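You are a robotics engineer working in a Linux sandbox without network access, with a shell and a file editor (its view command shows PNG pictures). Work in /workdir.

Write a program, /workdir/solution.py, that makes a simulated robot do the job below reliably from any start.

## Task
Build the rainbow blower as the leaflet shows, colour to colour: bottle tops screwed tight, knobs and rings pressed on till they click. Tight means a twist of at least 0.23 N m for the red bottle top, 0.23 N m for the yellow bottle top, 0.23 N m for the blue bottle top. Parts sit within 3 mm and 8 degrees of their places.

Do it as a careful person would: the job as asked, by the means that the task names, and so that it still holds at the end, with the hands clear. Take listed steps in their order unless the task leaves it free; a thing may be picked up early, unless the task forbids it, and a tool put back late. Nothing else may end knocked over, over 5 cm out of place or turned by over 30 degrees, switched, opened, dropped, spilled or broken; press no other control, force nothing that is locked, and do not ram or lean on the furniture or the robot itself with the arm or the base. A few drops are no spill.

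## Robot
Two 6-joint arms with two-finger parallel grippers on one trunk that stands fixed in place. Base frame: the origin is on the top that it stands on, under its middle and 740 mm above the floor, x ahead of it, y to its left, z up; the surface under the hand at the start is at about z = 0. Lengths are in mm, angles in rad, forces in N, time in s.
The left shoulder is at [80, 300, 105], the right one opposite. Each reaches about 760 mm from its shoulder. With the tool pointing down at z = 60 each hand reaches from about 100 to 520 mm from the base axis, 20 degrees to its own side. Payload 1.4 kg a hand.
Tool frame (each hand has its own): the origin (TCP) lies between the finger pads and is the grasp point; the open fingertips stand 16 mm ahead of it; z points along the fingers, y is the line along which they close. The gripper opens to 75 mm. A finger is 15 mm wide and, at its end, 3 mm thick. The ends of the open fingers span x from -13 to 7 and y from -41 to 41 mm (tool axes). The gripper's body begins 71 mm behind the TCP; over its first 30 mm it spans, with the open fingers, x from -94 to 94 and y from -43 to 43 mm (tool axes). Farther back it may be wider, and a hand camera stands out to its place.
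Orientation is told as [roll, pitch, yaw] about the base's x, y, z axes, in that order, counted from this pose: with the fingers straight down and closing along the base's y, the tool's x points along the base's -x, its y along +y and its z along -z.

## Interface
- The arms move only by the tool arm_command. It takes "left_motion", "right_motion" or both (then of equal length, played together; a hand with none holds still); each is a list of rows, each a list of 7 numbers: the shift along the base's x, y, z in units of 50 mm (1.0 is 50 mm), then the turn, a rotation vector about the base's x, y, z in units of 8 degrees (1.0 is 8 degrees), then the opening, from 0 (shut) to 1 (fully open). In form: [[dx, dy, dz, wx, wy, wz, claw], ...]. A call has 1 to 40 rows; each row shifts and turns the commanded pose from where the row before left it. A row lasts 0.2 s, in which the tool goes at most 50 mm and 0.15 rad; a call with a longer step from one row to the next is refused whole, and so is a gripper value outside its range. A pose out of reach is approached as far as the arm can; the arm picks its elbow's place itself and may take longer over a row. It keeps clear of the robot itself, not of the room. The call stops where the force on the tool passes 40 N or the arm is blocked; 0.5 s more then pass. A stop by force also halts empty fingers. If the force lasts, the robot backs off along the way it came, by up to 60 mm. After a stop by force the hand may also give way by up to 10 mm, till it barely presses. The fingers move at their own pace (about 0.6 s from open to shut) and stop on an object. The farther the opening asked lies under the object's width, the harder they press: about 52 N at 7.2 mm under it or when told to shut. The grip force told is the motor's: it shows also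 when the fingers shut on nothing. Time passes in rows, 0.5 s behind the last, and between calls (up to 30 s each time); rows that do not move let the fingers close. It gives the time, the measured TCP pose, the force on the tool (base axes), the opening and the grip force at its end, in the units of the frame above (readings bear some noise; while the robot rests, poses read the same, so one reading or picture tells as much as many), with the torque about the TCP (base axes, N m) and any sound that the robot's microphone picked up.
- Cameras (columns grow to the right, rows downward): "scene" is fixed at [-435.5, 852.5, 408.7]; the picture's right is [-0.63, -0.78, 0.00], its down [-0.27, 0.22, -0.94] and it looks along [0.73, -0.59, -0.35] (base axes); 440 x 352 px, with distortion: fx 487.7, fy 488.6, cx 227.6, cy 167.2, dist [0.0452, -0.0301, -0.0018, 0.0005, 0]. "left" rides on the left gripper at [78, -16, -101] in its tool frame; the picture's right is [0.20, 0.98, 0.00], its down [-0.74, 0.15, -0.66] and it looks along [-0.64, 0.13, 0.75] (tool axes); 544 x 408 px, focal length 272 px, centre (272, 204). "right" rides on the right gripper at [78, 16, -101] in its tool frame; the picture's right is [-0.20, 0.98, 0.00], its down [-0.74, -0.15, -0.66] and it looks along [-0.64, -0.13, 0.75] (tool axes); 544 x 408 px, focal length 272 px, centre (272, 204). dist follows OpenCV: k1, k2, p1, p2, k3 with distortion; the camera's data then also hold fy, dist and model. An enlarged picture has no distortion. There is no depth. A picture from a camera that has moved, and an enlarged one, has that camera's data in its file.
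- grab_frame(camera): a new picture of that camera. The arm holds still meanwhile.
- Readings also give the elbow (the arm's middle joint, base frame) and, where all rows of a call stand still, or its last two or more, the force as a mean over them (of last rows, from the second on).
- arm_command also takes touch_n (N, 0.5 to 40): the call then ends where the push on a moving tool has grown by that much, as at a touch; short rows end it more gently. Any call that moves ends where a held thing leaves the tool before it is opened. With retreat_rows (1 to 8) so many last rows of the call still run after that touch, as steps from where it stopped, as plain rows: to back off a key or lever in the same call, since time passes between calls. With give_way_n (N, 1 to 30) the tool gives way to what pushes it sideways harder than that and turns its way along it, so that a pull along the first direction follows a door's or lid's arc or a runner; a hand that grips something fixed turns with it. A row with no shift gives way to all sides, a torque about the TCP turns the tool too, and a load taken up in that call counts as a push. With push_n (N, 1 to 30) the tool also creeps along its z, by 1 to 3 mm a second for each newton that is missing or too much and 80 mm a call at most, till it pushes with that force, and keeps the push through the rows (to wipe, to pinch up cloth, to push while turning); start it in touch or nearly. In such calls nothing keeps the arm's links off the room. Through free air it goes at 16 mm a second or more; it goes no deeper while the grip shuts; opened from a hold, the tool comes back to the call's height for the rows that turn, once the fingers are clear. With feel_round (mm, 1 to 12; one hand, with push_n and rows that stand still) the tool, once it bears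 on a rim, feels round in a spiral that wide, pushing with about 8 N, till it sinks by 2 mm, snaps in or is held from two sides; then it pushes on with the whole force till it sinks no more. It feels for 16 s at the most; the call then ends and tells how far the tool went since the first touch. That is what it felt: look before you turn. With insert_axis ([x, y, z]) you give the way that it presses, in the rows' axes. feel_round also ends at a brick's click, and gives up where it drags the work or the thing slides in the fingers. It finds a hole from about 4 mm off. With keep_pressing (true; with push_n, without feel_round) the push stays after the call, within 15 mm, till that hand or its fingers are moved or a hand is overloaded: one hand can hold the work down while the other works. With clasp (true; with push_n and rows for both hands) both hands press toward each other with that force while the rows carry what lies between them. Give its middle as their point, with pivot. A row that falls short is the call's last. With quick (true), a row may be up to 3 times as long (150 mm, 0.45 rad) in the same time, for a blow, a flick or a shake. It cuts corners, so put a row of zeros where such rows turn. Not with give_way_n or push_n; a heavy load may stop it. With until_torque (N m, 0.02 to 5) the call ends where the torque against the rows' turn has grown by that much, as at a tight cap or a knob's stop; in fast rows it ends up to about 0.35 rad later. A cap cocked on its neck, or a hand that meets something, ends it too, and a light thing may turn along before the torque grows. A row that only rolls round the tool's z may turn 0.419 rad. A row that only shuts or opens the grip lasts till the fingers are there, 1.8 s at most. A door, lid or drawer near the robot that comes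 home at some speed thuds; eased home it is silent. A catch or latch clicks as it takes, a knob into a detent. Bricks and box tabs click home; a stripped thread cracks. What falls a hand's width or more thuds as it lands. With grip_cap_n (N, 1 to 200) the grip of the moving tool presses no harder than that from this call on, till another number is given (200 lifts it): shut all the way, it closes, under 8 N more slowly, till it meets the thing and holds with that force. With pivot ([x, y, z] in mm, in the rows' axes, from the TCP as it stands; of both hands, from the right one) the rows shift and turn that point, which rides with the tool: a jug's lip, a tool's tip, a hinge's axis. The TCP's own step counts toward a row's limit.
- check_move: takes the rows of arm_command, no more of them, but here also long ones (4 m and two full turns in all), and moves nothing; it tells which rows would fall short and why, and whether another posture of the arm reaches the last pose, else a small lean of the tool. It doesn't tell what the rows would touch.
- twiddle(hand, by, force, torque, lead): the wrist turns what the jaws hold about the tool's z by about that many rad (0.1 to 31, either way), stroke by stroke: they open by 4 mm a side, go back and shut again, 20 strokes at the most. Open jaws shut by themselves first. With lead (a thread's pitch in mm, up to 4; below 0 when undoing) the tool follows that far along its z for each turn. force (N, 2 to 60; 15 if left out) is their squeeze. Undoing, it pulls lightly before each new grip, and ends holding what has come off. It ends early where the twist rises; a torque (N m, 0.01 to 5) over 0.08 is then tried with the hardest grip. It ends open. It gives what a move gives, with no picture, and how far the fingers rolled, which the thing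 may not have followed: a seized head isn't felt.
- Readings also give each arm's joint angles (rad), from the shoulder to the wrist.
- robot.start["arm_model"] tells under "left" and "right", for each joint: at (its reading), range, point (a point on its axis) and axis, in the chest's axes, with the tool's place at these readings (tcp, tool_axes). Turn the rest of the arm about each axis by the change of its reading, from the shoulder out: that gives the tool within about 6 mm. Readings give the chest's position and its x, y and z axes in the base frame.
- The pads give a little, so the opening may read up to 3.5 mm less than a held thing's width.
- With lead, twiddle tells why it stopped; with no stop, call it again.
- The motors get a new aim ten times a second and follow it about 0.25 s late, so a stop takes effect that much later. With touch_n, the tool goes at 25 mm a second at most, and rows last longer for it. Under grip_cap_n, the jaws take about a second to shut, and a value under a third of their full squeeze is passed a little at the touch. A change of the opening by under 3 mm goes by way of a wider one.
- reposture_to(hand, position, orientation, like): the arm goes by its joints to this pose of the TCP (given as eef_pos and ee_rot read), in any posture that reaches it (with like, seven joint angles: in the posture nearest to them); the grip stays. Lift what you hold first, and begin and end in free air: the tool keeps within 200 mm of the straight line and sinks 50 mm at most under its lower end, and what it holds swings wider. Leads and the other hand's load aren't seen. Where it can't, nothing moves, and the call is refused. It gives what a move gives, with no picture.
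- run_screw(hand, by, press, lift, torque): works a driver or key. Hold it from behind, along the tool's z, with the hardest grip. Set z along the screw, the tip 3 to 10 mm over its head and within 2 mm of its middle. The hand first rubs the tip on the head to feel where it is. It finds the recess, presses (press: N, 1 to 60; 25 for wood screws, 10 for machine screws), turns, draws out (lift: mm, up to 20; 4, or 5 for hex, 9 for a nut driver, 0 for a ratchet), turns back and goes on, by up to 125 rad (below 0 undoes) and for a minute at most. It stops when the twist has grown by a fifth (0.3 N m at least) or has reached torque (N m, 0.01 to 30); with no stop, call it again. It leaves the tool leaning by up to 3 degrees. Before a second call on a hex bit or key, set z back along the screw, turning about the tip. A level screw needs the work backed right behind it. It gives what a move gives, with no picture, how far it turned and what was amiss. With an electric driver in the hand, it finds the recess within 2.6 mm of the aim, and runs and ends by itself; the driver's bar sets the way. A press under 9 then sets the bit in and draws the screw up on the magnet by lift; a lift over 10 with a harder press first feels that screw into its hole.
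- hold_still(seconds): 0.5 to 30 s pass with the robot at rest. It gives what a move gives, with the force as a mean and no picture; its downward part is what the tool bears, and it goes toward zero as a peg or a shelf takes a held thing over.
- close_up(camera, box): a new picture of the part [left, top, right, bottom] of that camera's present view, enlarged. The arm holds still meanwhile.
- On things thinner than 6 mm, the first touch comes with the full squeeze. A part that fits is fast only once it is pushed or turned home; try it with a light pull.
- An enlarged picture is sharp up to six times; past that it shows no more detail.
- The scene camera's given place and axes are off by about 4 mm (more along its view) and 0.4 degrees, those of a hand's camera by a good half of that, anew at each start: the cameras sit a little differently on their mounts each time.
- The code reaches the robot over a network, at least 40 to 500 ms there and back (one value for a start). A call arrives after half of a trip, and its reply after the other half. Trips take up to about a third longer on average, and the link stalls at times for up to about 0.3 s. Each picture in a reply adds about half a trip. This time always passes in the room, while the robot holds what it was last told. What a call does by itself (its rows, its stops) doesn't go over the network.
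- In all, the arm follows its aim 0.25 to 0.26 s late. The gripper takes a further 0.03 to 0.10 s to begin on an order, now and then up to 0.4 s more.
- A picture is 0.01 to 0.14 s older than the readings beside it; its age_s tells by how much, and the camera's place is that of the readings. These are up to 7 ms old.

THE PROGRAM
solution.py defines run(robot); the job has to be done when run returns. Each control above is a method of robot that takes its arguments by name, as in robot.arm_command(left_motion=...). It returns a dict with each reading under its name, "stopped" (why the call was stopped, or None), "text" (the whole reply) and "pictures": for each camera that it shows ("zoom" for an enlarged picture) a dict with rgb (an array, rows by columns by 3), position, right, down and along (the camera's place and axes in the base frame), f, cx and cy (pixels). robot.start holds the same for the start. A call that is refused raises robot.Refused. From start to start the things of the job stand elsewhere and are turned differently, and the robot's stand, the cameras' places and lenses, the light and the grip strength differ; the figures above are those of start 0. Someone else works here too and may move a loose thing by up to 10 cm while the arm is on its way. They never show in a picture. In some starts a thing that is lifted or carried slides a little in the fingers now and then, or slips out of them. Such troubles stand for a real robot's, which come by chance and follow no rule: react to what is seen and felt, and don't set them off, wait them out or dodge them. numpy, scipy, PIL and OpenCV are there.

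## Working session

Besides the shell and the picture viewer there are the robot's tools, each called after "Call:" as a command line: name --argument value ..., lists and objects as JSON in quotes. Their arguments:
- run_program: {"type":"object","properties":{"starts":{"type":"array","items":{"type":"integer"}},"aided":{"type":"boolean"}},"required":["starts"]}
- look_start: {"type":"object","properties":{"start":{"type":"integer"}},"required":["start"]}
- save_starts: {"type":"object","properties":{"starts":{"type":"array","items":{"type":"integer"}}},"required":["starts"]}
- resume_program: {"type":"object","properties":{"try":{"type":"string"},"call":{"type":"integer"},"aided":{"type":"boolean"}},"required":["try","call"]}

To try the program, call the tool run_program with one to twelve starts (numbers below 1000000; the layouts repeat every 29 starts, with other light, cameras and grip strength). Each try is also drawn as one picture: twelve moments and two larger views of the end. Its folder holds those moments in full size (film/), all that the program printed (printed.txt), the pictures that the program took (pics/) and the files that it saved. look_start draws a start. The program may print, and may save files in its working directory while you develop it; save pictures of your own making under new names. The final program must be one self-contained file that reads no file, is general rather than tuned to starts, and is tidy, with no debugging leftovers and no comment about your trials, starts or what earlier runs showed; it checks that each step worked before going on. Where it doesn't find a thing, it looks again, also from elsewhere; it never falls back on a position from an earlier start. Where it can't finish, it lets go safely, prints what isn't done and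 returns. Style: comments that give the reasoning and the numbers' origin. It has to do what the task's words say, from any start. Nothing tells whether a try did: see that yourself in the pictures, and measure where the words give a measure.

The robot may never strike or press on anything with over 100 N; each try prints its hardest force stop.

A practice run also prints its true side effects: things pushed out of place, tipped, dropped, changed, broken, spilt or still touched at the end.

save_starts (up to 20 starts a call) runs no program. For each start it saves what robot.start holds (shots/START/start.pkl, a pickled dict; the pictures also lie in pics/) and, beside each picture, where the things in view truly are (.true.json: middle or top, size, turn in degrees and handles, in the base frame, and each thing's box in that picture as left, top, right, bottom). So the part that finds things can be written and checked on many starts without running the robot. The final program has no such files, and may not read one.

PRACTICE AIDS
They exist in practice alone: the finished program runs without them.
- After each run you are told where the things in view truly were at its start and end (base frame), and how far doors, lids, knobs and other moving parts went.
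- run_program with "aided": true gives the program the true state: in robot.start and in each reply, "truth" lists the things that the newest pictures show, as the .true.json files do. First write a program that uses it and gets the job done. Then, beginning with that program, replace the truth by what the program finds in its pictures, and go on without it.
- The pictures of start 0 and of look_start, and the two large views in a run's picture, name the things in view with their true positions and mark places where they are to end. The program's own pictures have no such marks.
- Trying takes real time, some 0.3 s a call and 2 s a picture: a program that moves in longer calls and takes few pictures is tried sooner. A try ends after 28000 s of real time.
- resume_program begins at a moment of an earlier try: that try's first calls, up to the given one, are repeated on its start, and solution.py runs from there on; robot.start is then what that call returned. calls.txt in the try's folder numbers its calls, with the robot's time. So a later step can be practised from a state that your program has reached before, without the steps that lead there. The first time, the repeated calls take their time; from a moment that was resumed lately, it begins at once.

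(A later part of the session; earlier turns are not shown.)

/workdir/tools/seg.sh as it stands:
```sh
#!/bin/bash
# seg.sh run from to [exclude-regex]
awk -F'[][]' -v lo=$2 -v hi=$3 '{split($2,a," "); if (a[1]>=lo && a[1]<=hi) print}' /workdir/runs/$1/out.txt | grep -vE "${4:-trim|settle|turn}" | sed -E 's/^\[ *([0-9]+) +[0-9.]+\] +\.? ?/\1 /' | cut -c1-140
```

Call:
run_program --starts '[29,30,32,33,36,41,42,43,44,45,48,50]' --aided true

```text
start 29: the program ran to its end; ended at 967 s after 700 calls; force stops 0; side effects: none; picture: runs/028_start29/film.png
truly, at the start (base frame, mm): air box middle [309.0, 223.0, 23.0], turned -94.0 degrees; check valve middle [152.0, 439.0, 14.0], turned -10.0 degrees; red terry pad middle [261.0, -152.0, 7.0], turned 54.0 degrees; check valve middle [135.0, 576.0, 14.0], turned 124.0 degrees; yellow terry pad middle [421.0, -127.0, 7.0], turned -45.0 degrees; check valve middle [343.0, 529.0, 14.0], turned 175.0 degrees; blue terry pad middle [540.0, 328.0, 7.0], turned 107.0 degrees; red tap knob middle [189.0, -19.0, 10.0], turned -176.0 degrees; red bottle top middle [174.0, 278.0, 42.0], turned -159.0 degrees; red clamp ring middle [335.0, 436.0, 11.0], turned -141.0 degrees; yellow tap knob middle [317.0, -59.0, 10.0], turned -84.0 degrees; yellow bottle top middle [124.0, 31.0, 42.0], turned 133.0 degrees; yellow clamp ring middle [67.0, 481.0, 11.0], turned 15.0 degrees; blue tap knob middle [110.0, -39.0, 10.0], turned 144.0 degrees; blue bottle top middle [484.0, 31.0, 42.0], turned 80.0 degrees; blue clamp ring middle [422.0, 543.0, 11.0], turned 27.0 degrees
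truly, at the end (base frame, mm): air box middle [310.0, 222.0, 23.0], turned -94.0 degrees; check valve middle [332.0, 231.0, 46.0], turned -112.0 degrees; red terry pad middle [340.0, 325.0, 119.0], turned 132.0 degrees; check valve middle [325.0, 136.0, 46.0], turned 6.0 degrees; yellow terry pad middle [333.0, 231.0, 119.0], turned -10.0 degrees; check valve middle [339.0, 325.0, 46.0], turned 132.0 degrees; blue terry pad middle [325.0, 136.0, 119.0], turned 73.0 degrees; red tap knob middle [281.0, 330.0, 42.0], turned -91.0 degrees; red bottle top middle [340.0, 325.0, 77.0], turned -63.0 degrees; red clamp ring middle [340.0, 325.0, 119.0], turned -167.0 degrees; yellow tap knob middle [274.0, 235.0, 42.0], turned -50.0 degrees; yellow bottle top middle [333.0, 231.0, 77.0], turned -72.0 degrees; yellow clamp ring middle [333.0, 231.0, 119.0], turned -110.0 degrees; blue tap knob middle [267.0, 140.0, 42.0], turned -175.0 degrees; blue bottle top middle [325.0, 136.0, 77.0], turned 151.0 degrees; blue clamp ring middle [325.0, 136.0, 119.0], turned -45.0 degrees
The blower is built.
real 1680 cpu 49 sim 967 calls 700

start 30: the program ran to its end; ended at 1081 s after 729 calls; force stops 0; side effects: none; picture: runs/028_start30/film.png
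truly, at the start (base frame, mm): air box middle [276.0, -40.0, 23.0], turned -95.0 degrees; check valve middle [342.0, 161.0, 14.0], turned -71.0 degrees; red terry pad middle [95.0, -134.0, 7.0], turned 177.0 degrees; check valve middle [100.0, 9.0, 14.0], turned -10.0 degrees; yellow terry pad middle [467.0, -391.0, 7.0], turned 83.0 degrees; check valve middle [152.0, 25.0, 14.0], turned -2.0 degrees; blue terry pad middle [184.0, -364.0, 7.0], turned 153.0 degrees; red tap knob middle [254.0, -257.0, 10.0], turned -123.0 degrees; red bottle top middle [472.0, 58.0, 42.0], turned 36.0 degrees; red clamp ring middle [355.0, 285.0, 11.0], turned 178.0 degrees; yellow tap knob middle [318.0, -236.0, 10.0], turned 110.0 degrees; yellow bottle top middle [481.0, -171.0, 42.0], turned -115.0 degrees; yellow clamp ring middle [310.0, 378.0, 11.0], turned -149.0 degrees; blue tap knob middle [408.0, -286.0, 10.0], turned 55.0 degrees; blue bottle top middle [260.0, 241.0, 42.0], turned -98.0 degrees; blue clamp ring middle [127.0, 168.0, 11.0], turned -147.0 degrees
truly, at the end (base frame, mm): air box middle [275.0, -40.0, 23.0], turned -95.0 degrees; red terry pad middle [306.0, 63.0, 119.0], turned -135.0 degrees; check valve middle [289.0, -126.0, 46.0], turned -62.0 degrees; yellow terry pad middle [298.0, -31.0, 119.0], turned 139.0 degrees; check valve middle [297.0, -31.0, 46.0], turned -31.0 degrees; blue terry pad middle [290.0, -126.0, 119.0], turned -106.0 degrees; red tap knob middle [247.0, 68.0, 42.0], turned -75.0 degrees; red bottle top middle [306.0, 63.0, 77.0], turned 85.0 degrees; red clamp ring middle [306.0, 63.0, 119.0], turned 136.0 degrees; yellow tap knob middle [239.0, -27.0, 42.0], turned 152.0 degrees; yellow bottle top middle [298.0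, -31.0, 77.0], turned -37.0 degrees; yellow clamp ring middle [298.0, -31.0, 119.0], turned 139.0 degrees; blue tap knob middle [231.0, -121.0, 42.0], turned 94.0 degrees; blue bottle top middle [290.0, -126.0, 77.0], turned -125.0 degrees; blue clamp ring middle [290.0, -126.0, 119.0], turned 141.0 degrees; bottle top holder middle [395.0, -50.0, 11.0], turned -90.0 degrees
The blower is built.
real 1799 cpu 52 sim 1081 calls 729

start 32: the program ran to its end; ended at 1066 s after 732 calls; force stops 0; side effects: none; picture: runs/028_start32/film.png
truly, at the start (base frame, mm): air box middle [310.0, -147.0, 23.0], turned -98.0 degrees; check valve middle [492.0, 112.0, 14.0], turned 151.0 degrees; red terry pad middle [160.0, -377.0, 7.0], turned 61.0 degrees; check valve middle [216.0, 154.0, 14.0], turned 164.0 degrees; yellow terry pad middle [352.0, -378.0, 7.0], turned -23.0 degrees; check valve middle [213.0, 238.0, 14.0], turned 105.0 degrees; blue terry pad middle [207.0, -462.0, 7.0], turned -159.0 degrees; red bottle top middle [135.0, -182.0, 42.0], turned -178.0 degrees; red clamp ring middle [375.0, 84.0, 11.0], turned 64.0 degrees; yellow tap knob middle [525.0, -475.0, 10.0], turned 21.0 degrees; yellow bottle top middle [455.0, -394.0, 42.0], turned -101.0 degrees; yellow clamp ring middle [139.0, -43.0, 11.0], turned 128.0 degrees; blue tap knob middle [313.0, -536.0, 10.0], turned -155.0 degrees; blue bottle top middle [517.0, -162.0, 42.0], turned -1.0 degrees; blue clamp ring middle [383.0, 232.0, 11.0], turned 31.0 degrees; bottle top holder middle [445.0, -150.0, 11.0], turned -90.0 degrees
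truly, at the end (base frame, mm): air box middle [311.0, -148.0, 23.0], turned -98.0 degrees; red terry pad middle [347.0, -47.0, 119.0], turned -171.0 degrees; check valve middle [333.0, -141.0, 46.0], turned 125.0 degrees; yellow terry pad middle [334.0, -141.0, 119.0], turned 21.0 degrees; check valve middle [320.0, -235.0, 46.0], turned 57.0 degrees; blue terry pad middle [320.0, -235.0, 119.0], turned -93.0 degrees; red tap knob middle [289.0, -39.0, 42.0], turned 173.0 degrees; red bottle top middle [348.0, -47.0, 77.0], turned -73.0 degrees; red clamp ring middle [348.0, -47.0, 119.0], turned 56.0 degrees; yellow tap knob middle [275.0, -133.0, 42.0], turned 65.0 degrees; yellow bottle top middle [334.0, -141.0, 77.0], turned 44.0 degrees; yellow clamp ring middle [334.0, -141.0, 119.0], turned 75.0 degrees; blue tap knob middle [262.0, -227.0, 42.0], turned -84.0 degrees; blue bottle top middle [320.0, -235.0, 77.0], turned 74.0 degrees; blue clamp ring middle [320.0, -235.0, 119.0], turned -44.0 degrees; bottle top holder middle [445.0, -150.0, 11.0], turned -90.0 degrees
The blower is built.
real 1759 cpu 53 sim 1066 calls 732

start 33: the program ran to its end; ended at 1046 s after 778 calls; force stops 0; side effects: none; picture: runs/028_start33/film.png
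truly, at the start (base frame, mm): air box middle [308.0, -74.0, 23.0], turned -95.0 degrees; check valve middle [323.0, 245.0, 14.0], turned 173.0 degrees; red terry pad middle [115.0, -178.0, 7.0], turned -37.0 degrees; check valve middle [334.0, 382.0, 14.0], turned 63.0 degrees; yellow terry pad middle [185.0, -286.0, 7.0], turned -22.0 degrees; check valve middle [375.0, 162.0, 14.0], turned -159.0 degrees; blue terry pad middle [368.0, -338.0, 7.0], turned 33.0 degrees; red tap knob middle [197.0, -88.0, 10.0], turned -167.0 degrees; red bottle top middle [436.0, -32.0, 48.0], turned -94.0 degrees; red clamp ring middle [428.0, 254.0, 11.0], turned -43.0 degrees; yellow bottle top middle [146.0, 16.0, 42.0], turned -9.0 degrees; yellow clamp ring middle [121.0, 146.0, 11.0], turned -39.0 degrees; blue tap knob middle [487.0, -264.0, 10.0], turned -79.0 degrees; blue bottle top middle [495.0, 36.0, 42.0], turned -75.0 degrees; blue clamp ring middle [181.0, 256.0, 11.0], turned -157.0 degrees; bottle top holder middle [436.0, -32.0, 11.0], turned -94.0 degrees
truly, at the end (base frame, mm): air box middle [314.0, -78.0, 23.0], turned -98.0 degrees; red terry pad middle [351.0, 23.0, 119.0], turned -16.0 degrees; check valve middle [337.0, -71.0, 46.0], turned -13.0 degrees; yellow terry pad middle [337.0, -71.0, 119.0], turned 45.0 degrees; check valve middle [323.0, -165.0, 46.0], turned 160.0 degrees; blue terry pad middle [323.0, -165.0, 119.0], turned 70.0 degrees; red tap knob middle [293.0, 31.0, 42.0], turned -175.0 degrees; red bottle top middle [351.0, 23.0, 77.0], turned -41.0 degrees; red clamp ring middle [351.0, 23.0, 119.0], turned -74.0 degrees; yellow tap knob middle [279.0, -63.0, 42.0], turned -102.0 degrees; yellow bottle top middle [337.0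, -71.0, 77.0], turned 73.0 degrees; yellow clamp ring middle [337.0, -71.0, 119.0], turned -100.0 degrees; blue tap knob middle [265.0, -157.0, 42.0], turned -50.0 degrees; blue bottle top middle [323.0, -165.0, 77.0], turned -30.0 degrees; blue clamp ring middle [323.0, -165.0, 119.0], turned 75.0 degrees; bottle top holder middle [436.0, -32.0, 11.0], turned -94.0 degrees
The blower is built.
real 1793 cpu 57 sim 1046 calls 778

start 36: the program ran to its end; ended at 944 s after 723 calls; force stops 0; side effects: none; picture: runs/028_start36/film.png
truly, at the start (base frame, mm): air box middle [300.0, -260.0, 23.0], turned -90.0 degrees; check valve middle [136.0, 172.0, 14.0], turned -9.0 degrees; red terry pad middle [359.0, -484.0, 7.0], turned 104.0 degrees; check valve middle [398.0, 29.0, 14.0], turned -81.0 degrees; yellow terry pad middle [441.0, -524.0, 7.0], turned -17.0 degrees; check valve middle [425.0, 109.0, 14.0], turned 13.0 degrees; blue terry pad middle [525.0, -594.0, 7.0], turned 169.0 degrees; red tap knob middle [266.0, -495.0, 10.0], turned 135.0 degrees; red bottle top middle [127.0, -458.0, 42.0], turned -142.0 degrees; red clamp ring middle [501.0, 64.0, 11.0], turned -7.0 degrees; yellow tap knob middle [322.0, -605.0, 10.0], turned 67.0 degrees; yellow bottle top middle [510.0, -413.0, 42.0], turned -136.0 degrees; yellow clamp ring middle [217.0, -48.0, 11.0], turned -1.0 degrees; blue tap knob middle [157.0, -607.0, 10.0], turned 109.0 degrees; blue bottle top middle [172.0, -314.0, 42.0], turned -14.0 degrees; bottle top holder middle [445.0, -250.0, 11.0], turned -90.0 degrees
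truly, at the end (base frame, mm): air box middle [300.0, -260.0, 23.0], turned -90.0 degrees; check valve middle [322.0, -345.0, 46.0], turned -77.0 degrees; red terry pad middle [322.0, -155.0, 119.0], turned 171.0 degrees; check valve middle [322.0, -156.0, 46.0], turned -97.0 degrees; yellow terry pad middle [321.0, -250.0, 119.0], turned 27.0 degrees; check valve middle [322.0, -251.0, 46.0], turned -25.0 degrees; blue terry pad middle [321.0, -346.0, 119.0], turned -168.0 degrees; red tap knob middle [263.0, -155.0, 42.0], turned -143.0 degrees; red bottle top middle [322.0, -155.0, 77.0], turned 39.0 degrees; red clamp ring middle [322.0, -155.0, 119.0], turned -15.0 degrees; yellow tap knob middle [263.0, -250.0, 42.0], turned 135.0 degrees; yellow bottle top middle [322.0, -250.0, 77.0], turned -29.0 degrees; yellow clamp ring middle [322.0, -250.0, 119.0], turned -54.0 degrees; blue tap knob middle [263.0, -345.0, 42.0], turned 161.0 degrees; blue bottle top middle [322.0, -345.0, 77.0], turned 113.0 degrees; blue clamp ring middle [322.0, -345.0, 119.0], turned 49.0 degrees
The blower is built.
real 1642 cpu 47 sim 944 calls 723

start 41: the program ran to its end; ended at 1373 s after 831 calls; force stops 0; side effects: none; picture: runs/028_start41/film.png
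truly, at the start (base frame, mm): air box middle [198.0, -124.0, 23.0], turned 179.0 degrees; check valve middle [93.0, 183.0, 14.0], turned -67.0 degrees; red terry pad middle [228.0, -441.0, 7.0], turned 13.0 degrees; check valve middle [512.0, 14.0, 14.0], turned 22.0 degrees; yellow terry pad middle [556.0, -311.0, 7.0], turned 174.0 degrees; check valve middle [255.0, -17.0, 14.0], turned -15.0 degrees; blue terry pad middle [346.0, -313.0, 7.0], turned -169.0 degrees; red tap knob middle [195.0, -259.0, 10.0], turned -52.0 degrees; red bottle top middle [531.0, 233.0, 42.0], turned 67.0 degrees; red clamp ring middle [295.0, 357.0, 11.0], turned -149.0 degrees; yellow tap knob middle [333.0, -425.0, 10.0], turned -87.0 degrees; yellow bottle top middle [526.0, -84.0, 42.0], turned 174.0 degrees; yellow clamp ring middle [269.0, 98.0, 11.0], turned 131.0 degrees; blue tap knob middle [364.0, 42.0, 10.0], turned 103.0 degrees; blue bottle top middle [532.0, -174.0, 42.0], turned -39.0 degrees; blue clamp ring middle [268.0, 201.0, 11.0], turned -48.0 degrees
truly, at the end (base frame, mm): air box middle [198.0, -125.0, 23.0], turned 180.0 degrees; red terry pad middle [304.0, -148.0, 119.0], turned 103.0 degrees; check valve middle [208.0, -147.0, 46.0], turned 63.0 degrees; yellow terry pad middle [209.0, -147.0, 119.0], turned -135.0 degrees; check valve middle [303.0, -148.0, 46.0], turned -40.0 degrees; blue terry pad middle [113.0, -147.0, 119.0], turned -79.0 degrees; red tap knob middle [304.0, -89.0, 42.0], turned 0.0 degrees; red bottle top middle [303.0, -148.0, 77.0], turned -2.0 degrees; red clamp ring middle [303.0, -148.0, 119.0], turned 128.0 degrees; yellow tap knob middle [209.0, -88.0, 42.0], turned 2.0 degrees; yellow bottle top middle [208.0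, -147.0, 77.0], turned -94.0 degrees; yellow clamp ring middle [208.0, -147.0, 119.0], turned 123.0 degrees; blue tap knob middle [114.0, -88.0, 42.0], turned 65.0 degrees; blue clamp ring middle [113.0, -147.0, 119.0], turned -131.0 degrees; bottle top holder middle [445.0, -50.0, 11.0], turned -90.0 degrees
blue valve: the right hand is held up short of its aim | red bottle: the red bottle top is not where it was | red bottle: the air box was not where it had been | The blower is built.
real 2126 cpu 63 sim 1372 calls 831

start 42: the program ran to its end; ended at 1267 s after 802 calls; force stops 0; side effects: none; picture: runs/028_start42/film.png
truly, at the start (base frame, mm): air box middle [331.0, -12.0, 23.0], turned -91.0 degrees; check valve middle [198.0, 238.0, 14.0], turned 141.0 degrees; red terry pad middle [269.0, -396.0, 7.0], turned 166.0 degrees; check valve middle [204.0, 58.0, 14.0], turned -180.0 degrees; yellow terry pad middle [168.0, -197.0, 7.0], turned -10.0 degrees; check valve middle [269.0, 299.0, 14.0], turned 90.0 degrees; blue terry pad middle [350.0, -376.0, 7.0], turned 164.0 degrees; red tap knob middle [534.0, -217.0, 10.0], turned -46.0 degrees; red bottle top middle [508.0, 213.0, 42.0], turned 42.0 degrees; red clamp ring middle [119.0, 146.0, 11.0], turned 14.0 degrees; yellow tap knob middle [515.0, -99.0, 10.0], turned -104.0 degrees; yellow bottle top middle [364.0, -278.0, 42.0], turned 100.0 degrees; yellow clamp ring middle [400.0, 230.0, 11.0], turned -108.0 degrees; blue tap knob middle [157.0, -2.0, 10.0], turned -70.0 degrees; blue bottle top middle [526.0, 8.0, 42.0], turned -145.0 degrees; blue clamp ring middle [280.0, 213.0, 11.0], turned 146.0 degrees
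truly, at the end (base frame, mm): air box middle [335.0, -15.0, 23.0], turned -94.0 degrees; check valve middle [357.0, -6.0, 46.0], turned 91.0 degrees; red terry pad middle [365.0, 89.0, 119.0], turned -109.0 degrees; check valve middle [351.0, -101.0, 46.0], turned 145.0 degrees; yellow terry pad middle [358.0, -6.0, 119.0], turned 24.0 degrees; check valve middle [364.0, 89.0, 46.0], turned 54.0 degrees; blue terry pad middle [352.0, -101.0, 119.0], turned -147.0 degrees; red tap knob middle [305.0, 93.0, 42.0], turned 4.0 degrees; red bottle top middle [364.0, 89.0, 77.0], turned 62.0 degrees; red clamp ring middle [364.0, 89.0, 119.0], turned 18.0 degrees; yellow tap knob middle [299.0, -2.0, 42.0], turned -78.0 degrees; yellow bottle top middle [358.0, -6.0, 77.0], turned 177.0 degrees; yellow clamp ring middle [358.0, -6.0, 119.0], turned -144.0 degrees; blue tap knob middle [293.0, -97.0, 42.0], turned -103.0 degrees; blue bottle top middle [351.0, -101.0, 77.0], turned -95.0 degrees; blue clamp ring middle [351.0, -101.0, 119.0], turned 112.0 degrees
The blower is built.
real 2099 cpu 59 sim 1267 calls 802

start 43: the program ran to its end; ended at 965 s after 715 calls; force stops 0; side effects: none; picture: runs/028_start43/film.png
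truly, at the start (base frame, mm): air box middle [319.0, -203.0, 23.0], turned -88.0 degrees; red terry pad middle [275.0, -402.0, 7.0], turned -24.0 degrees; check valve middle [421.0, 28.0, 14.0], turned 17.0 degrees; yellow terry pad middle [90.0, -499.0, 7.0], turned -93.0 degrees; check valve middle [75.0, 39.0, 14.0], turned 102.0 degrees; blue terry pad middle [511.0, -413.0, 7.0], turned 12.0 degrees; red tap knob middle [205.0, -427.0, 10.0], turned -82.0 degrees; red bottle top middle [524.0, -175.0, 42.0], turned -155.0 degrees; red clamp ring middle [511.0, 85.0, 11.0], turned 63.0 degrees; yellow tap knob middle [445.0, -378.0, 10.0], turned -86.0 degrees; yellow bottle top middle [182.0, -261.0, 42.0], turned -91.0 degrees; yellow clamp ring middle [146.0, -72.0, 11.0], turned 94.0 degrees; blue bottle top middle [288.0, 44.0, 42.0], turned 20.0 degrees; blue clamp ring middle [87.0, 144.0, 11.0], turned 119.0 degrees; bottle top holder middle [445.0, -150.0, 11.0], turned -90.0 degrees; leaflet middle [673.0, -98.0, 133.0], turned -90.0 degrees
truly, at the end (base frame, mm): air box middle [319.0, -203.0, 23.0], turned -88.0 degrees; check valve middle [342.0, -192.0, 46.0], turned 166.0 degrees; red terry pad middle [337.0, -98.0, 119.0], turned 38.0 degrees; check valve middle [338.0, -97.0, 46.0], turned 10.0 degrees; yellow terry pad middle [341.0, -192.0, 119.0], turned 31.0 degrees; check valve middle [344.0, -287.0, 46.0], turned 28.0 degrees; blue terry pad middle [344.0, -287.0, 119.0], turned 30.0 degrees; red tap knob middle [278.0, -100.0, 42.0], turned 10.0 degrees; red bottle top middle [337.0, -97.0, 77.0], turned -77.0 degrees; red clamp ring middle [337.0, -97.0, 119.0], turned 35.0 degrees; yellow tap knob middle [282.0, -195.0,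 42.0], turned -54.0 degrees; yellow bottle top middle [341.0, -192.0, 77.0], turned 42.0 degrees; yellow clamp ring middle [341.0, -192.0, 119.0], turned 39.0 degrees; blue tap knob middle [286.0, -289.0, 42.0], turned 23.0 degrees; blue bottle top middle [345.0, -287.0, 77.0], turned 54.0 degrees; blue clamp ring middle [345.0, -287.0, 119.0], turned 24.0 degrees
The blower is built.
real 1712 cpu 53 sim 965 calls 715

start 44: the program ran to its end; ended at 716 s after 488 calls; force stops 0; side effects: none; picture: runs/028_start44/film.png
truly, at the start (base frame, mm): air box middle [242.0, 69.0, 23.0], turned -91.0 degrees; check valve middle [299.0, 309.0, 14.0], turned -107.0 degrees; red terry pad middle [201.0, -231.0, 7.0], turned 86.0 degrees; check valve middle [475.0, 322.0, 14.0], turned 34.0 degrees; yellow terry pad middle [396.0, -107.0, 7.0], turned 158.0 degrees; check valve middle [132.0, 256.0, 14.0], turned -26.0 degrees; blue terry pad middle [135.0, -69.0, 7.0], turned -100.0 degrees; red tap knob middle [273.0, -259.0, 10.0], turned 0.0 degrees; red bottle top middle [367.0, 7.0, 26.0], turned 145.0 degrees; red clamp ring middle [379.0, 314.0, 11.0], turned -74.0 degrees; yellow tap knob middle [198.0, -118.0, 10.0], turned 150.0 degrees; yellow bottle top middle [107.0, 78.0, 42.0], turned 139.0 degrees; yellow clamp ring middle [50.0, 487.0, 11.0], turned 66.0 degrees; blue tap knob middle [302.0, -192.0, 10.0], turned 58.0 degrees; blue bottle top middle [462.0, 413.0, 42.0], turned -63.0 degrees; blue clamp ring middle [204.0, 383.0, 11.0], turned -18.0 degrees
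truly, at the end (base frame, mm): air box middle [242.0, 69.0, 23.0], turned -91.0 degrees; check valve middle [315.0, 295.0, 14.0], turned -104.0 degrees; red terry pad middle [201.0, -231.0, 7.0], turned 86.0 degrees; yellow terry pad middle [396.0, -107.0, 7.0], turned 158.0 degrees; check valve middle [132.0, 256.0, 14.0], turned -26.0 degrees; blue terry pad middle [135.0, -69.0, 7.0], turned -100.0 degrees; red tap knob middle [207.0, 174.0, 42.0], turned 80.0 degrees; red bottle top middle [367.0, 7.0, 26.0], turned 145.0 degrees; red clamp ring middle [379.0, 314.0, 11.0], turned -74.0 degrees; yellow tap knob middle [206.0, 79.0, 42.0], turned 157.0 degrees; yellow bottle top middle [107.0, 78.0, 42.0], turned 139.0 degrees; yellow clamp ring middle [50.0, 487.0, 11.0], turned 66.0 degrees; blue tap knob middle [204.0, -16.0, 42.0], turned 95.0 degrees; blue bottle top middle [462.0, 413.0, 42.0], turned -63.0 degrees; blue clamp ring middle [204.0, 383.0, 11.0], turned -18.0 degrees; bottle top holder middle [414.0, 131.0, 11.0], turned -80.0 degrees
red valve: the left arm stopped in row 2 (left hand): the held thing l | red valve: the left arm stopped in row 2 (left hand): the held thing l | red valve: the fingers closed to 0 mm, not on the check valve | red valve: the left arm stopped in row 2 (left hand): the held thing l | yellow valve: the
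real 1037 cpu 154 sim 716 calls 488

start 45: the program ran to its end; ended at 1092 s after 749 calls; force stops 0; side effects: none; picture: runs/028_start45/film.png
truly, at the start (base frame, mm): air box middle [279.0, -174.0, 23.0], turned -88.0 degrees; check valve middle [131.0, 70.0, 14.0], turned -164.0 degrees; red terry pad middle [542.0, -433.0, 7.0], turned -166.0 degrees; check valve middle [250.0, 232.0, 14.0], turned 31.0 degrees; yellow terry pad middle [495.0, -347.0, 7.0], turned -95.0 degrees; blue terry pad middle [409.0, -355.0, 7.0], turned -69.0 degrees; red tap knob middle [231.0, -388.0, 10.0], turned -164.0 degrees; red bottle top middle [320.0, -465.0, 42.0], turned 114.0 degrees; red clamp ring middle [293.0, 85.0, 11.0], turned -151.0 degrees; yellow bottle top middle [430.0, -465.0, 42.0], turned -158.0 degrees; yellow clamp ring middle [425.0, 213.0, 11.0], turned -21.0 degrees; blue tap knob middle [248.0, -463.0, 10.0], turned -39.0 degrees; blue bottle top middle [522.0, -200.0, 42.0], turned 95.0 degrees; blue clamp ring middle [518.0, 33.0, 11.0], turned 105.0 degrees; bottle top holder middle [445.0, -150.0, 11.0], turned -90.0 degrees
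truly, at the end (base frame, mm): air box middle [280.0, -175.0, 23.0], turned -88.0 degrees; check valve middle [305.0, -258.0, 46.0], turned 121.0 degrees; red terry pad middle [298.0, -69.0, 119.0], turned -70.0 degrees; check valve middle [297.0, -69.0, 46.0], turned -21.0 degrees; yellow terry pad middle [302.0, -163.0, 119.0], turned -55.0 degrees; check valve middle [302.0, -164.0, 46.0], turned -85.0 degrees; blue terry pad middle [306.0, -259.0, 119.0], turned -52.0 degrees; red tap knob middle [239.0, -71.0, 42.0], turned -80.0 degrees; red bottle top middle [298.0, -69.0, 77.0], turned -76.0 degrees; red clamp ring middle [298.0, -69.0, 119.0], turned -156.0 degrees; yellow tap knob middle [243.0, -166.0, 42.0], turned -21.0 degrees; yellow bottle top middle [301.0, -164.0, 77.0], turned -28.0 degrees; yellow clamp ring middle [301.0, -164.0, 119.0], turned -71.0 degrees; blue tap knob middle [246.0, -261.0, 42.0], turned 89.0 degrees; blue bottle top middle [305.0, -259.0, 77.0], turned 165.0 degrees; blue clamp ring middle [305.0, -259.0, 119.0], turned 101.0 degrees
red pad: the red terry pad is not where it was | blue ring: the right hand is held up short of its aim | The blower is built.
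real 1816 cpu 58 sim 1092 calls 749

start 48: the program ran to its end; ended at 1074 s after 788 calls; force stops 0; side effects: none; picture: runs/028_start48/film.png
truly, at the start (base frame, mm): air box middle [317.0, -31.0, 23.0], turned -83.0 degrees; check valve middle [452.0, 138.0, 14.0], turned -94.0 degrees; red terry pad middle [276.0, -315.0, 7.0], turned -112.0 degrees; check valve middle [128.0, 159.0, 14.0], turned 137.0 degrees; check valve middle [276.0, 297.0, 14.0], turned 115.0 degrees; blue terry pad middle [273.0, -229.0, 7.0], turned -166.0 degrees; red tap knob middle [160.0, -261.0, 10.0], turned -11.0 degrees; red bottle top middle [418.0, -342.0, 42.0], turned 40.0 degrees; red clamp ring middle [443.0, 232.0, 11.0], turned -92.0 degrees; yellow tap knob middle [66.0, -165.0, 10.0], turned -71.0 degrees; yellow bottle top middle [490.0, 59.0, 42.0], turned -91.0 degrees; blue tap knob middle [358.0, -443.0, 10.0], turned 102.0 degrees; blue bottle top middle [484.0, -224.0, 42.0], turned 172.0 degrees; blue clamp ring middle [345.0, 177.0, 11.0], turned -179.0 degrees; bottle top holder middle [449.0, -33.0, 11.0], turned -86.0 degrees; leaflet middle [694.0, -31.0, 133.0], turned -87.0 degrees
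truly, at the end (base frame, mm): air box middle [322.0, -33.0, 23.0], turned -86.0 degrees; check valve middle [343.0, -22.0, 46.0], turned -135.0 degrees; red terry pad middle [336.0, 73.0, 119.0], turned -34.0 degrees; check valve middle [350.0, -115.0, 46.0], turned 73.0 degrees; yellow terry pad middle [344.0, -22.0, 119.0], turned -7.0 degrees; check valve middle [336.0, 73.0, 46.0], turned 88.0 degrees; blue terry pad middle [350.0, -116.0, 119.0], turned -147.0 degrees; red tap knob middle [277.0, 69.0, 42.0], turned -6.0 degrees; red bottle top middle [336.0, 74.0, 77.0], turned 151.0 degrees; red clamp ring middle [336.0, 74.0, 119.0], turned -125.0 degrees; yellow tap knob middle [284.0, -26.0, 42.0], turned -97.0 degrees; yellow bottle top middle [343.0, -21.0, 77.0], turned -47.0 degrees; yellow clamp ring middle [343.0, -21.0, 119.0], turned -95.0 degrees; blue tap knob middle [292.0, -120.0, 42.0], turned 166.0 degrees; blue bottle top middle [351.0, -116.0, 77.0], turned -75.0 degrees; blue clamp ring middle [351.0, -116.0, 119.0], turned 142.0 degrees
blue ring: the blue clamp ring has not clicked, or has come loose agai | The blower is built.
real 1842 cpu 59 sim 1074 calls 788

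start 50: the program ran to its end; ended at 1263 s after 730 calls; force stops 0; side effects: none; picture: runs/028_start50/film.png
truly, at the start (base frame, mm): air box middle [195.0, 62.0, 23.0], turned -69.0 degrees; check valve middle [199.0, 282.0, 14.0], turned -6.0 degrees; red terry pad middle [337.0, -169.0, 7.0], turned -16.0 degrees; check valve middle [421.0, 278.0, 14.0], turned 127.0 degrees; yellow terry pad middle [320.0, -276.0, 7.0], turned 82.0 degrees; check valve middle [396.0, 373.0, 14.0], turned -1.0 degrees; blue terry pad middle [158.0, -178.0, 7.0], turned -133.0 degrees; red tap knob middle [233.0, -166.0, 10.0], turned -114.0 degrees; red bottle top middle [398.0, 67.0, 48.0], turned -86.0 degrees; red clamp ring middle [318.0, 389.0, 11.0], turned -91.0 degrees; yellow tap knob middle [499.0, -87.0, 10.0], turned 151.0 degrees; yellow bottle top middle [526.0, -2.0, 42.0], turned -20.0 degrees; yellow clamp ring middle [298.0, 279.0, 11.0], turned 60.0 degrees; blue tap knob middle [56.0, -181.0, 10.0], turned 89.0 degrees; blue bottle top middle [509.0, 140.0, 42.0], turned -94.0 degrees; bottle top holder middle [398.0, 67.0, 11.0], turned -86.0 degrees
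truly, at the end (base frame, mm): air box middle [193.0, 62.0, 23.0], turned -68.0 degrees; red terry pad middle [175.0, 168.0, 119.0], turned 29.0 degrees; check valve middle [175.0, 168.0, 46.0], turned 87.0 degrees; yellow terry pad middle [210.0, 79.0, 119.0], turned 149.0 degrees; check valve middle [210.0, 79.0, 46.0], turned -70.0 degrees; blue terry pad middle [245.0, -9.0, 119.0], turned -97.0 degrees; red tap knob middle [120.0, 146.0, 42.0], turned -63.0 degrees; red bottle top middle [175.0, 168.0, 77.0], turned -26.0 degrees; red clamp ring middle [175.0, 168.0, 119.0], turned -166.0 degrees; yellow tap knob middle [155.0, 58.0, 42.0], turned -143.0 degrees; yellow bottle top middle [210.0, 79.0, 77.0], turned 25.0 degrees; yellow clamp ring middle [210.0, 79.0, 119.0], turned 7.0 degrees; blue tap knob middle [190.0, -31.0, 42.0], turned 46.0 degrees; blue bottle top middle [245.0, -9.0, 77.0], turned -63.0 degrees; blue clamp ring middle [245.0, -9.0, 119.0], turned 105.0 degrees; bottle top holder middle [398.0, 67.0, 11.0], turned -86.0 degrees
The blower is built.
real 1923 cpu 53 sim 1263 calls 730
```

```bash
cd /workdir; tools/seg.sh 028_start44 125 330 'face|trim|box' | head -150
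```

```text
127 sight red knob 0.89 139 [2.11, -0.11, 0.26, 0.14, 0.07, -0.0]
128 settle [0.76, -0.91, 0.93]
130 sight red knob 0.87 135 [0.71, 0.41, 0.1, 0.07, -0.31, 0.0]
131 settle [0.74, 0.88, 0.26]
132 gripped 23.0 [0.81, 0.86, -0.05]
136 sight red knob 0.89 70 [-0.37, 0.49, 0.18, 1.9, -1.22, 0.01]
136 off [-0.11, 6.61, 34.99] 2.4
137 settle [-1.42, 0.17, -0.8]
139 sight red knob 0.78 46 [0.07, 0.28, -0.13, 1.04, -0.14, 0.01]
139 sight red knob 0.63 39 [0.37, 1.32, -0.19, 10.77, -0.82, -0.12]
139 sight red knob 0.62 37 [-0.8, -2.91, 2.04, -10.52, 0.85, 0.23]
139 sight red knob 0.76 45 [-0.1, -0.23, 0.18, 1.49, -0.35, 0.01]
139 sight red knob 0.8 47 [0.07, 0.28, -0.13, 1.09, -0.17, 0.01]
139 sight red knob 0.61 38 [0.41, 1.35, -0.25, 10.41, -1.14, -0.15]
139 sight red knob 0.06 4 [-0.4, -3.09, -2.55, -11.99, 1.96, 0.17]
139 sight red knob 0.63 39 [0.38, 1.3, -0.15, 10.98, -0.97, -0.16]
139 sight red knob 0.6 37 [-0.83, -3.05, 2.16, -10.81, 0.77, 0.26]
139 sight red knob 0.62 47 [0.16, 0.44, 1.88, 22.84, -2.76, -0.21]
139 sight red knob 0.31 23 [-0.75, -3.56, 1.52, -22.46, 2.12, 0.62]
139 sight red knob 0.06 5 [-0.61, -2.72, -6.05, 0.04, 0.43, 0.0]
139 sight red knob 0.0 0 [0.77, 4.26, 6.73, 0.0, 0.0, 0.0]
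139 sight red knob 0.61 47 [0.17, 0.5, 1.79, 22.54, -2.61, -0.17]
139 sight red knob 0.06 4 [-0.76, -4.85, -2.53, -23.9, 3.79, 0.35]
139 sight red knob 0.02 2 [3.18, 4.24, 3.01, 23.91, -3.62, -0.33]
139 sight red knob 0.2 14 [0.61, -3.05, 3.58, -22.8, 3.92, 0.3]
139 sight red knob 0.08 7 [-0.24, -0.84, -5.74, 11.91, -2.27, -0.22]
139 sight red knob 0.0 0 [-1.26, -5.36, -6.52, -11.63, 2.74, 0.09]
139 sight red knob 0.0 0 [1.17, 6.36, 7.1, 11.86, -1.86, -0.18]
139 sight red knob 0.0 0 [0.43, 2.08, 6.77, -11.85, 1.86, 0.18]
139 sight red knob 0.11 10 [0.17, 2.15, -4.89, 23.73, -3.98, -0.41]
139 sight red knob 0.02 2 [-1.99, -8.02, -5.98, -23.45, 4.53, 0.19]
139 sight red knob 0.0 0 [1.92, 8.15, 7.89, 23.71, -3.72, -0.36]
139 sight red knob 0.0 0 [0.11, -0.12, 7.18, -23.71, 3.73, 0.36]
139 off [-0.02, 2.03, 20.56] 1.2
140 settle [1.94, -0.18, -0.01]
142 lower [-0.07, 0.08, 15.99] [-0.3, -3.9, -1.4] False
143 lower [-0.97, 0.07, 13.9] [0.6, 0.4, 1.5] False
144 lower [-0.66, -0.15, 14.49] [1.7, 4.6, 5.3] False
145 lower [-0.17, 0.0, 13.84] [1.9, 3.4, 6.2] False
146 relax short [1.1, 3.0, 3.1] 
147 felt [0.93, 0.72, 1.28] [1.1, 1.5, 0.8] True
147 lower [1.14, 0.61, 1.73] [1.1, 1.5, 0.8] True
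151 sight red knob 0.91 129 [-0.63, -1.4, 0.32, -1.11, 0.98, 0.0]
151 confirm [1.29, -0.49, 0.46] 1.78
151 STEP valve red
151 choose 4.01 left 15 [298.16, 308.56, -0.1] None
155 sight check valve 0.95 209 [-1.58, 0.79, -2.2, 0.07, 0.19, 0.0]
156 settle [0.82, 0.86, -1.31]
158 sight check valve 0.88 185 [-0.56, -0.15, -1.8, 0.03, 0.36, 0.0]
159 settle [0.5, -1.42, 1.83]
161 TROUBLE red valve: the left arm stopped in row 2 (left hand): the held thing left the tool; the commanded pose is now the measured one
164 choose 4.19 left 15 [474.55, 321.87, -0.02] None
167 sight check valve 0.96 214 [-1.55, -0.16, -1.82, -0.09, 0.05, -0.0]
168 settle [-3.1, -2.94, -1.7]
169 settle [0.83, -0.26, 2.14]
171 sight check valve 0.87 183 [-0.06, -0.73, -1.51, -0.05, 0.33, -0.0]
172 settle [-0.67, 0.95, -1.28]
173 TROUBLE red valve: the left arm stopped in row 2 (left hand): the held thing left the tool; the commanded pose is now the measured one
177 choose 4.47 left 15 [296.02, 309.2, -0.1] None
180 sight check valve 0.97 211 [2.09, -3.84, -2.35, -0.09, 0.03, 0.0]
181 settle [1.85, -0.18, 0.38]
183 sight check valve 0.88 186 [-0.62, -0.01, -1.94, -0.1, 0.27, 0.0]
184 settle [-0.82, 0.79, 0.38]
185 gripped 0.0 [0.02, 1.17, 0.39]
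187 TROUBLE red valve: the fingers closed to 0 mm, not on the check valve
189 peek right 302.71 [1.05, 0.22, 1.41, 1.17, 0.0, -0.61]
193 anyhow check valve [(0.81, 108, 15), (0.7, 51, 10), (0.7, 167, 29), (0.67, 93, 14)] 1.0 [[0.94, 0.13, -0.3], [392.72, 23.52, 15.15]]
194 anyhow check valve [(0.45, 105, 14), (0.4, 32, 7), (0.38, 142, 26), (0.38, 87, 13)] 0.9 [[-0.41, 0.88, -0.26], [390.62, 8.41, 14.02]]
195 anyhow check valve [(1.72, 1, 0), (1.55, 61, 12), (1.48, 4, 1), (1.26, 20, 5)] 1.0 [[0.01, 0.02, 1.0], [300.63, 306.79, 0.28]]
195 choose 4.51 left 15 [472.93, 320.97, -0.02] None
199 sight check valve 0.96 212 [2.96, -1.06, -1.97, -0.17, -0.02, -0.0]
200 settle [1.19, -0.63, 0.25]
202 sight check valve 0.89 187 [-0.85, 0.28, -1.94, -0.29, 0.17, -0.0]
203 settle [0.11, -0.58, 0.2]
204 TROUBLE red valve: the left arm stopped in row 2 (left hand): the held thing left the tool; the commanded pose is now the measured one
209 STEP valve yellow
209 choose 4.18 left 15 [300.63, 306.79, 0.28] None
212 sight check valve 0.96 211 [-2.46, -0.24, -2.86, 0.92, -0.24, -0.01]
213 settle [-0.41, -0.2, 1.45]
215 sight check valve 0.88 187 [-0.24, 0.12, -2.26, 0.1, 0.49, 0.0]
216 settle [-0.77, -0.52, -0.3]
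217 TROUBLE yellow valve: the left arm stopped in row 1 (left hand): the held thing left the tool; the commanded pose is now the measured on
220 choose 4.21 left 15 [475.05, 320.19, -0.02] None
223 sight check valve 0.93 204 [-0.65, 3.83, -2.13, -0.02, 0.15, -0.0]
224 settle [-2.37, 0.05, -3.86]
225 settle [-0.31, -0.23, 2.07]
227 sight check valve 0.88 184 [-0.13, -0.13, -1.78, 0.02, 0.24, -0.0]
228 settle [-0.26, -0.36, -1.11]
229 TROUBLE yellow valve: the left arm stopped in row 2 (left hand): the held thing left the tool; the commanded pose is now the measured on
233 choose 4.51 left 15 [297.92, 306.67, 0.28] None
236 sight check valve 0.94 208 [1.91, -0.68, -2.68, 0.02, -0.02, 0.0]
237 settle [1.59, 2.6, -1.47]
240 sight check valve 0.87 185 [-0.82, 0.08, -2.34, -0.17, 0.24, 0.0]
241 settle [0.13, -0.55, -2.33]
242 settle [0.38, -0.54, -0.3]
243 TROUBLE yellow valve: the left arm stopped in row 1 (left hand): the held thing left the tool; the commanded pose is now the measured on
246 choose 4.52 left 15 [474.26, 323.89, -0.02] None
249 sight check valve 0.97 216 [2.23, -0.89, -2.36, -0.04, 0.06, 0.0]
250 settle [1.1, -0.81, -2.82]
252 sight check valve 0.89 189 [-0.68, -0.18, -1.63, -0.24, 0.14, 0.0]
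253 settle [0.07, -0.2, 1.7]
254 gripped 13.0 [0.4, -0.26, 1.65]
258 sight check valve 0.85 99 [-0.71, -0.67, 3.3, 0.08, 0.49, 0.01]
258 off [-0.23, 5.73, 35.4] 1.04
259 settle [0.49, 0.58, -0.97]
261 sight check valve 0.82 95 [-0.36, 0.3, 0.48, 0.28, 0.21, 0.0]
261 off [0.7, -0.94, 21.55] 0.67
262 settle [-0.71, -0.18, 0.42]
265 lower [-0.29, -0.71, 15.84] [2.0, -1.9, 0.0] False
266 lower [0.82, 0.44, 14.01] [1.5, -0.7, 0.6] False
267 lower [1.0, 0.73, 11.98] [0.2, 0.0, 0.4] False
268 lower [0.12, 0.47, 8.62] [0.0, 0.1, 1.0] False
269 lower [-0.3, -0.17, 1.43] [-0.8, -0.2, 2.3] False
270 lower [0.47, 0.76, 0.65] [0.8, -0.8, 5.2] False
270 lower [0.4, 0.36, 0.23] [0.8, -0.8, 5.2] False
275 sight check valve 0.86 114 [-1.28, -0.14, -0.15, 0.35, 0.39, 0.0]
275 confirm [0.23, -0.9, 0.12] 1.19
275 STEP valve blue
275 choose 4.35 left 15 [299.01, 306.07, 0.28] None
278 sight check valve 0.98 214 [-0.46, 2.2, -2.63, -0.0, 0.16, 0.0]
279 settle [0.28, 0.69, 1.71]
281 sight check valve 0.89 189 [-0.37, -0.03, -2.29, -0.12, 0.37, 0.0]
282 settle [-1.76, -0.01, -3.53]
283 settle [0.32, 0.51, -0.07]
284 gripped 0.1 [0.24, 0.54, -0.13]
286 TROUBLE blue valve: the fingers closed to 0 mm, not on the check valve
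288 peek left 157.53 [-0.35, -0.24, 1.86, 1.17, -0.0, 0.61]
291 anyhow check valve [(0.84, 139, 26), (0.81, 142, 26), (0.79, 31, 7), (0.75, 140, 26)] 0.97 [[0.65, 0.07, -0.76], [374.88, 8.29, 25.83]]
292 anyhow check valve [(1.8, 1, 0), (1.8, 1, 0), (1.8, 1, 0), (1.48, 96, 14)] 1.0 [[0.01, 0.01, 1.0], [296.38, 305.59, 0.21]]
292 choose 4.65 left 15 [296.38, 305.59, 0.21] None
295 sight check valve 0.93 207 [2.73, 0.68, -2.96, 0.25, -0.2, -0.0]
296 settle [2.12, -1.18, -0.19]
298 sight check valve 0.9 189 [-0.41, -0.58, -2.17, -0.2, 0.21, 0.0]
301 choose 4.66 left 15 [298.7, 305.69, 0.21] None
304 sight check valve 0.96 213 [0.43, -0.55, -2.67, -0.0, 0.16, 0.0]
305 settle [-0.2, -0.22, 0.19]
307 sight check valve 0.9 189 [-0.83, -0.01, -2.24, -0.2, 0.29, 0.0]
308 settle [0.57, -0.62, 0.77]
309 gripped 0.0 [0.17, -0.82, 0.75]
311 TROUBLE blue valve: the fingers closed to 0 mm, not on the check valve
313 peek left 156.52 [0.35, -0.24, 1.86, 1.17, -0.0, 1.83]
316 anyhow check valve [(0.52, 38, 8), (0.37, 63, 12), (0.36, 21, 5), (0.32, 59, 12)] 0.66 [[0.13, 0.61, 0.78], [490.77, 460.95, 8.37]]
317 anyhow check valve [(1.96, 0, 0), (1.8, 25, 6), (1.78, 17, 4), (1.77, 21, 5)] 1.0 [[-0.0, -0.0, 1.0], [298.91, 305.43, 0.07]]
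317 choose 4.67 left 15 [298.91, 305.43, 0.07] None
320 sight check valve 0.94 211 [-0.62, 1.76, -1.52, 0.04, 0.4, 0.0]
321 settle [0.27, -0.43, 1.16]
323 sight check valve 0.75 158 [-0.71, 1.89, -0.61, 0.17, 0.13, -0.0]
323 sight check valve 0.84 177 [-0.19, 1.53, -1.21, 0.21, 0.13, -0.0]
324 settle [-1.52, 0.91, -1.3]
326 gripped 0.0 [-0.65, -0.81, -0.93]
```

View /workdir/runs/028_start44/film.png

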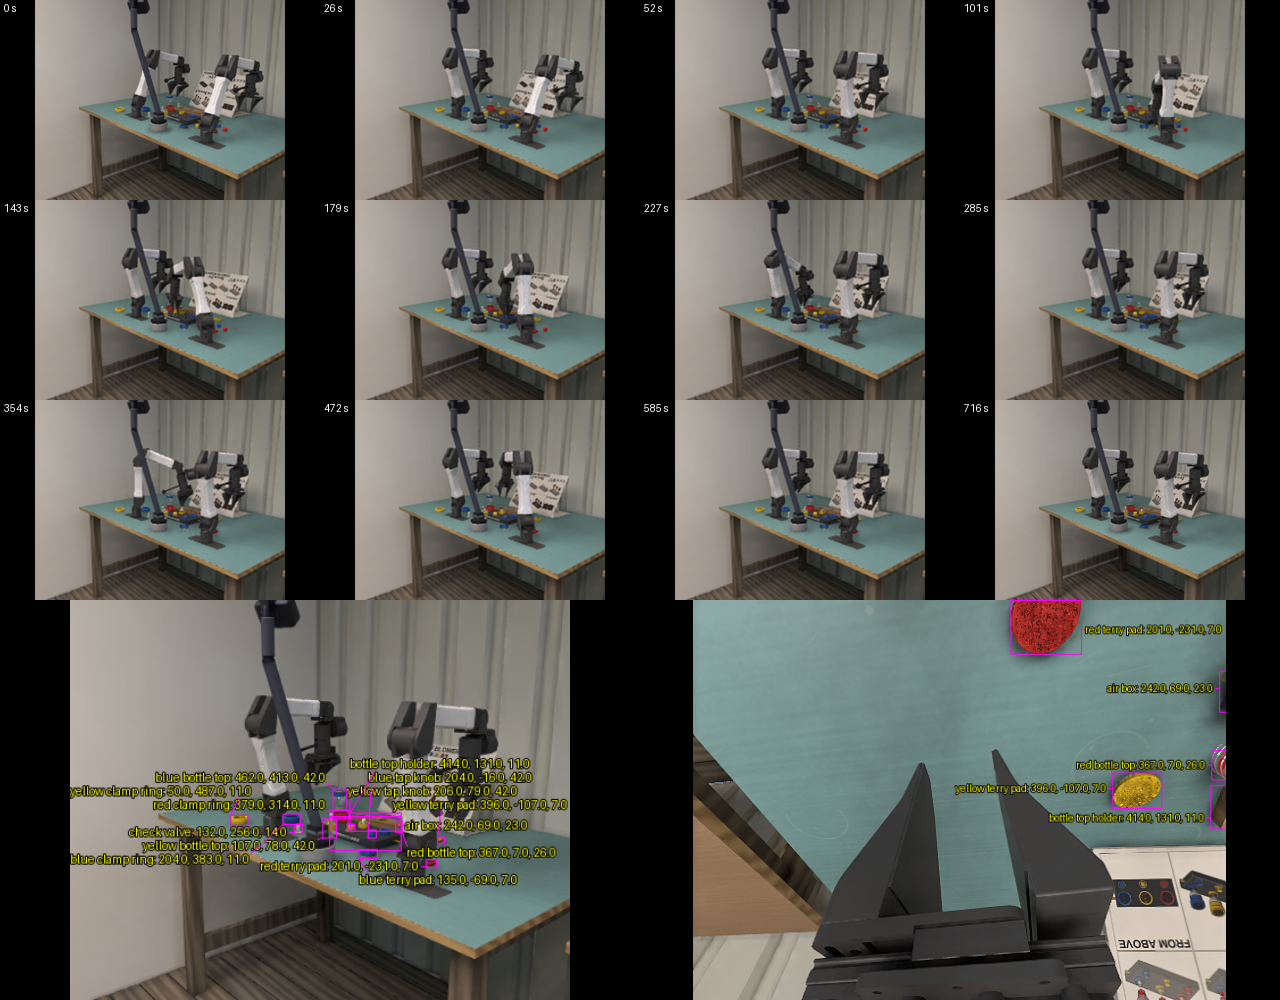

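```bash
cd /workdir && grep -a -E "mount|map" runs/028_start44/out.txt | cut -c1-200; for d in runs/028_start*; do echo $d $(grep -a mount $d/out.txt | cut -d']' -f2- | tr '\n' ' '); done; ls runs/028_start44/p01[5-8]*.png runs/028_start44/p025*.png | tr '\n' ' '; python3 tools/calls.py 2>&1 | head -5; cat tools/calls.py | head -30
```

```text
[  20   25.7]   . mount left [-3.79, -4.55, 10.25]
[  40   51.9]   . mount right [4.1, -2.09, -0.87]
[  48   75.9]   . map 14 ['red clamp ring [379. 314.   0.]', 'check valve [475. 322.  -0.]', 'check valve [298. 309.  -0.]', 'check valve [131. 256.   0.]', 'yellow terry pad [ 395. -108.   -0.]', 'ye
runs/028_start29 . mount left [1.11, 2.43, -2.55] . mount right [-1.58, 0.4, -1.04]
runs/028_start30 . mount left [0.03, -0.49, 2.29] . mount right [-4.15, 1.08, 3.87]
runs/028_start32 . mount left [-3.49, -0.4, 3.05] . mount right [2.12, -2.82, 2.56]
runs/028_start33 . mount left [0.31, -0.45, -0.43] . mount right [-3.17, -0.12, 3.25]
runs/028_start36 . mount left [2.87, -0.57, -2.67] . mount right [-2.22, 1.63, -0.34]
runs/028_start41 . mount left [-2.9, 0.2, 5.41] . mount right [-2.47, 0.1, 2.39]
runs/028_start42 . mount left [2.65, 2.16, -1.03] . mount right [-2.08, -1.65, 1.22]
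runs/028_start43 . mount left [1.59, 1.21, -0.65] . mount right [-1.31, 0.58, 1.6]
runs/028_start44 . mount left [-3.79, -4.55, 10.25] . mount right [4.1, -2.09, -0.87]
runs/028_start45 . mount left [0.43, 0.77, -0.45] . mount right [1.2, -2.08, -0.75]
runs/028_start48 . mount left [1.5, -0.04, -5.27] . mount right [2.57, -0.42, -2.12]
runs/028_start50 . mount left [0.09, 1.79, 2.26] . mount right [-0.23, -1.83, 0.51]
runs/028_start44/p0150.png runs/028_start44/p0151.png runs/028_start44/p0154.png runs/028_start44/p0155.png runs/028_start44/p0157.png runs/028_start44/p0158.png runs/028_start44/p0166.png runs/028_start44/p0167.png runs/028_start44/p0170.png runs/028_start44/p0171.png runs/028_start44/p0179.png runs/028_start44/p0180.png runs/028_start44/p0182.png runs/028_start44/p0183.png runs/028_start44/p0251.png runs/028_start44/p0252.png runs/028_start44/p0257.png runs/028_start44/p0258.png Traceback (most recent call last):
  File "/workdir/tools/calls.py", line 3, in <module>
    L=[json.loads(l) for l in open(f'/workdir/runs/{sys.argv[1]}/log.jsonl')]
                                                    ~~~~~~~~^^^
IndexError: list index out of range
"""calls.py run from to: readings and rows of each arm_command"""
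import json,sys,numpy as np
L=[json.loads(l) for l in open(f'/workdir/runs/{sys.argv[1]}/log.jsonl')]
for r in L[int(sys.argv[2])-1:int(sys.argv[3])]:
    if r['call']!='arm_command': print(r['n'],r['call']);continue
    s='left' if 'left_motion' in r['args'] else 'right';m=np.array(r['args'][s+'_motion'])
    print(r['n'],s[0],len(m),'d',np.round(m.sum(0)[:6]*[50,50,50,8,8,8]).astype(int).tolist(),'c%.0f'%(m[-1,6]*75),'->',r[s+'_eef_pos'],np.round(np.degrees(r[s+'_ee_rot'])).astype(int).tolist(),'F',np.round(r[s+'_force']).astype(int).tolist(),'op',r[s+'_opening'],
      (np.round(r[s+'_joint angles'],2).tolist() if len(sys.argv)>4 else ''),(r['stopped'] or '')[:70],r.get(s+' hand out of reach, approached as far as the arm can','')[:70])
```

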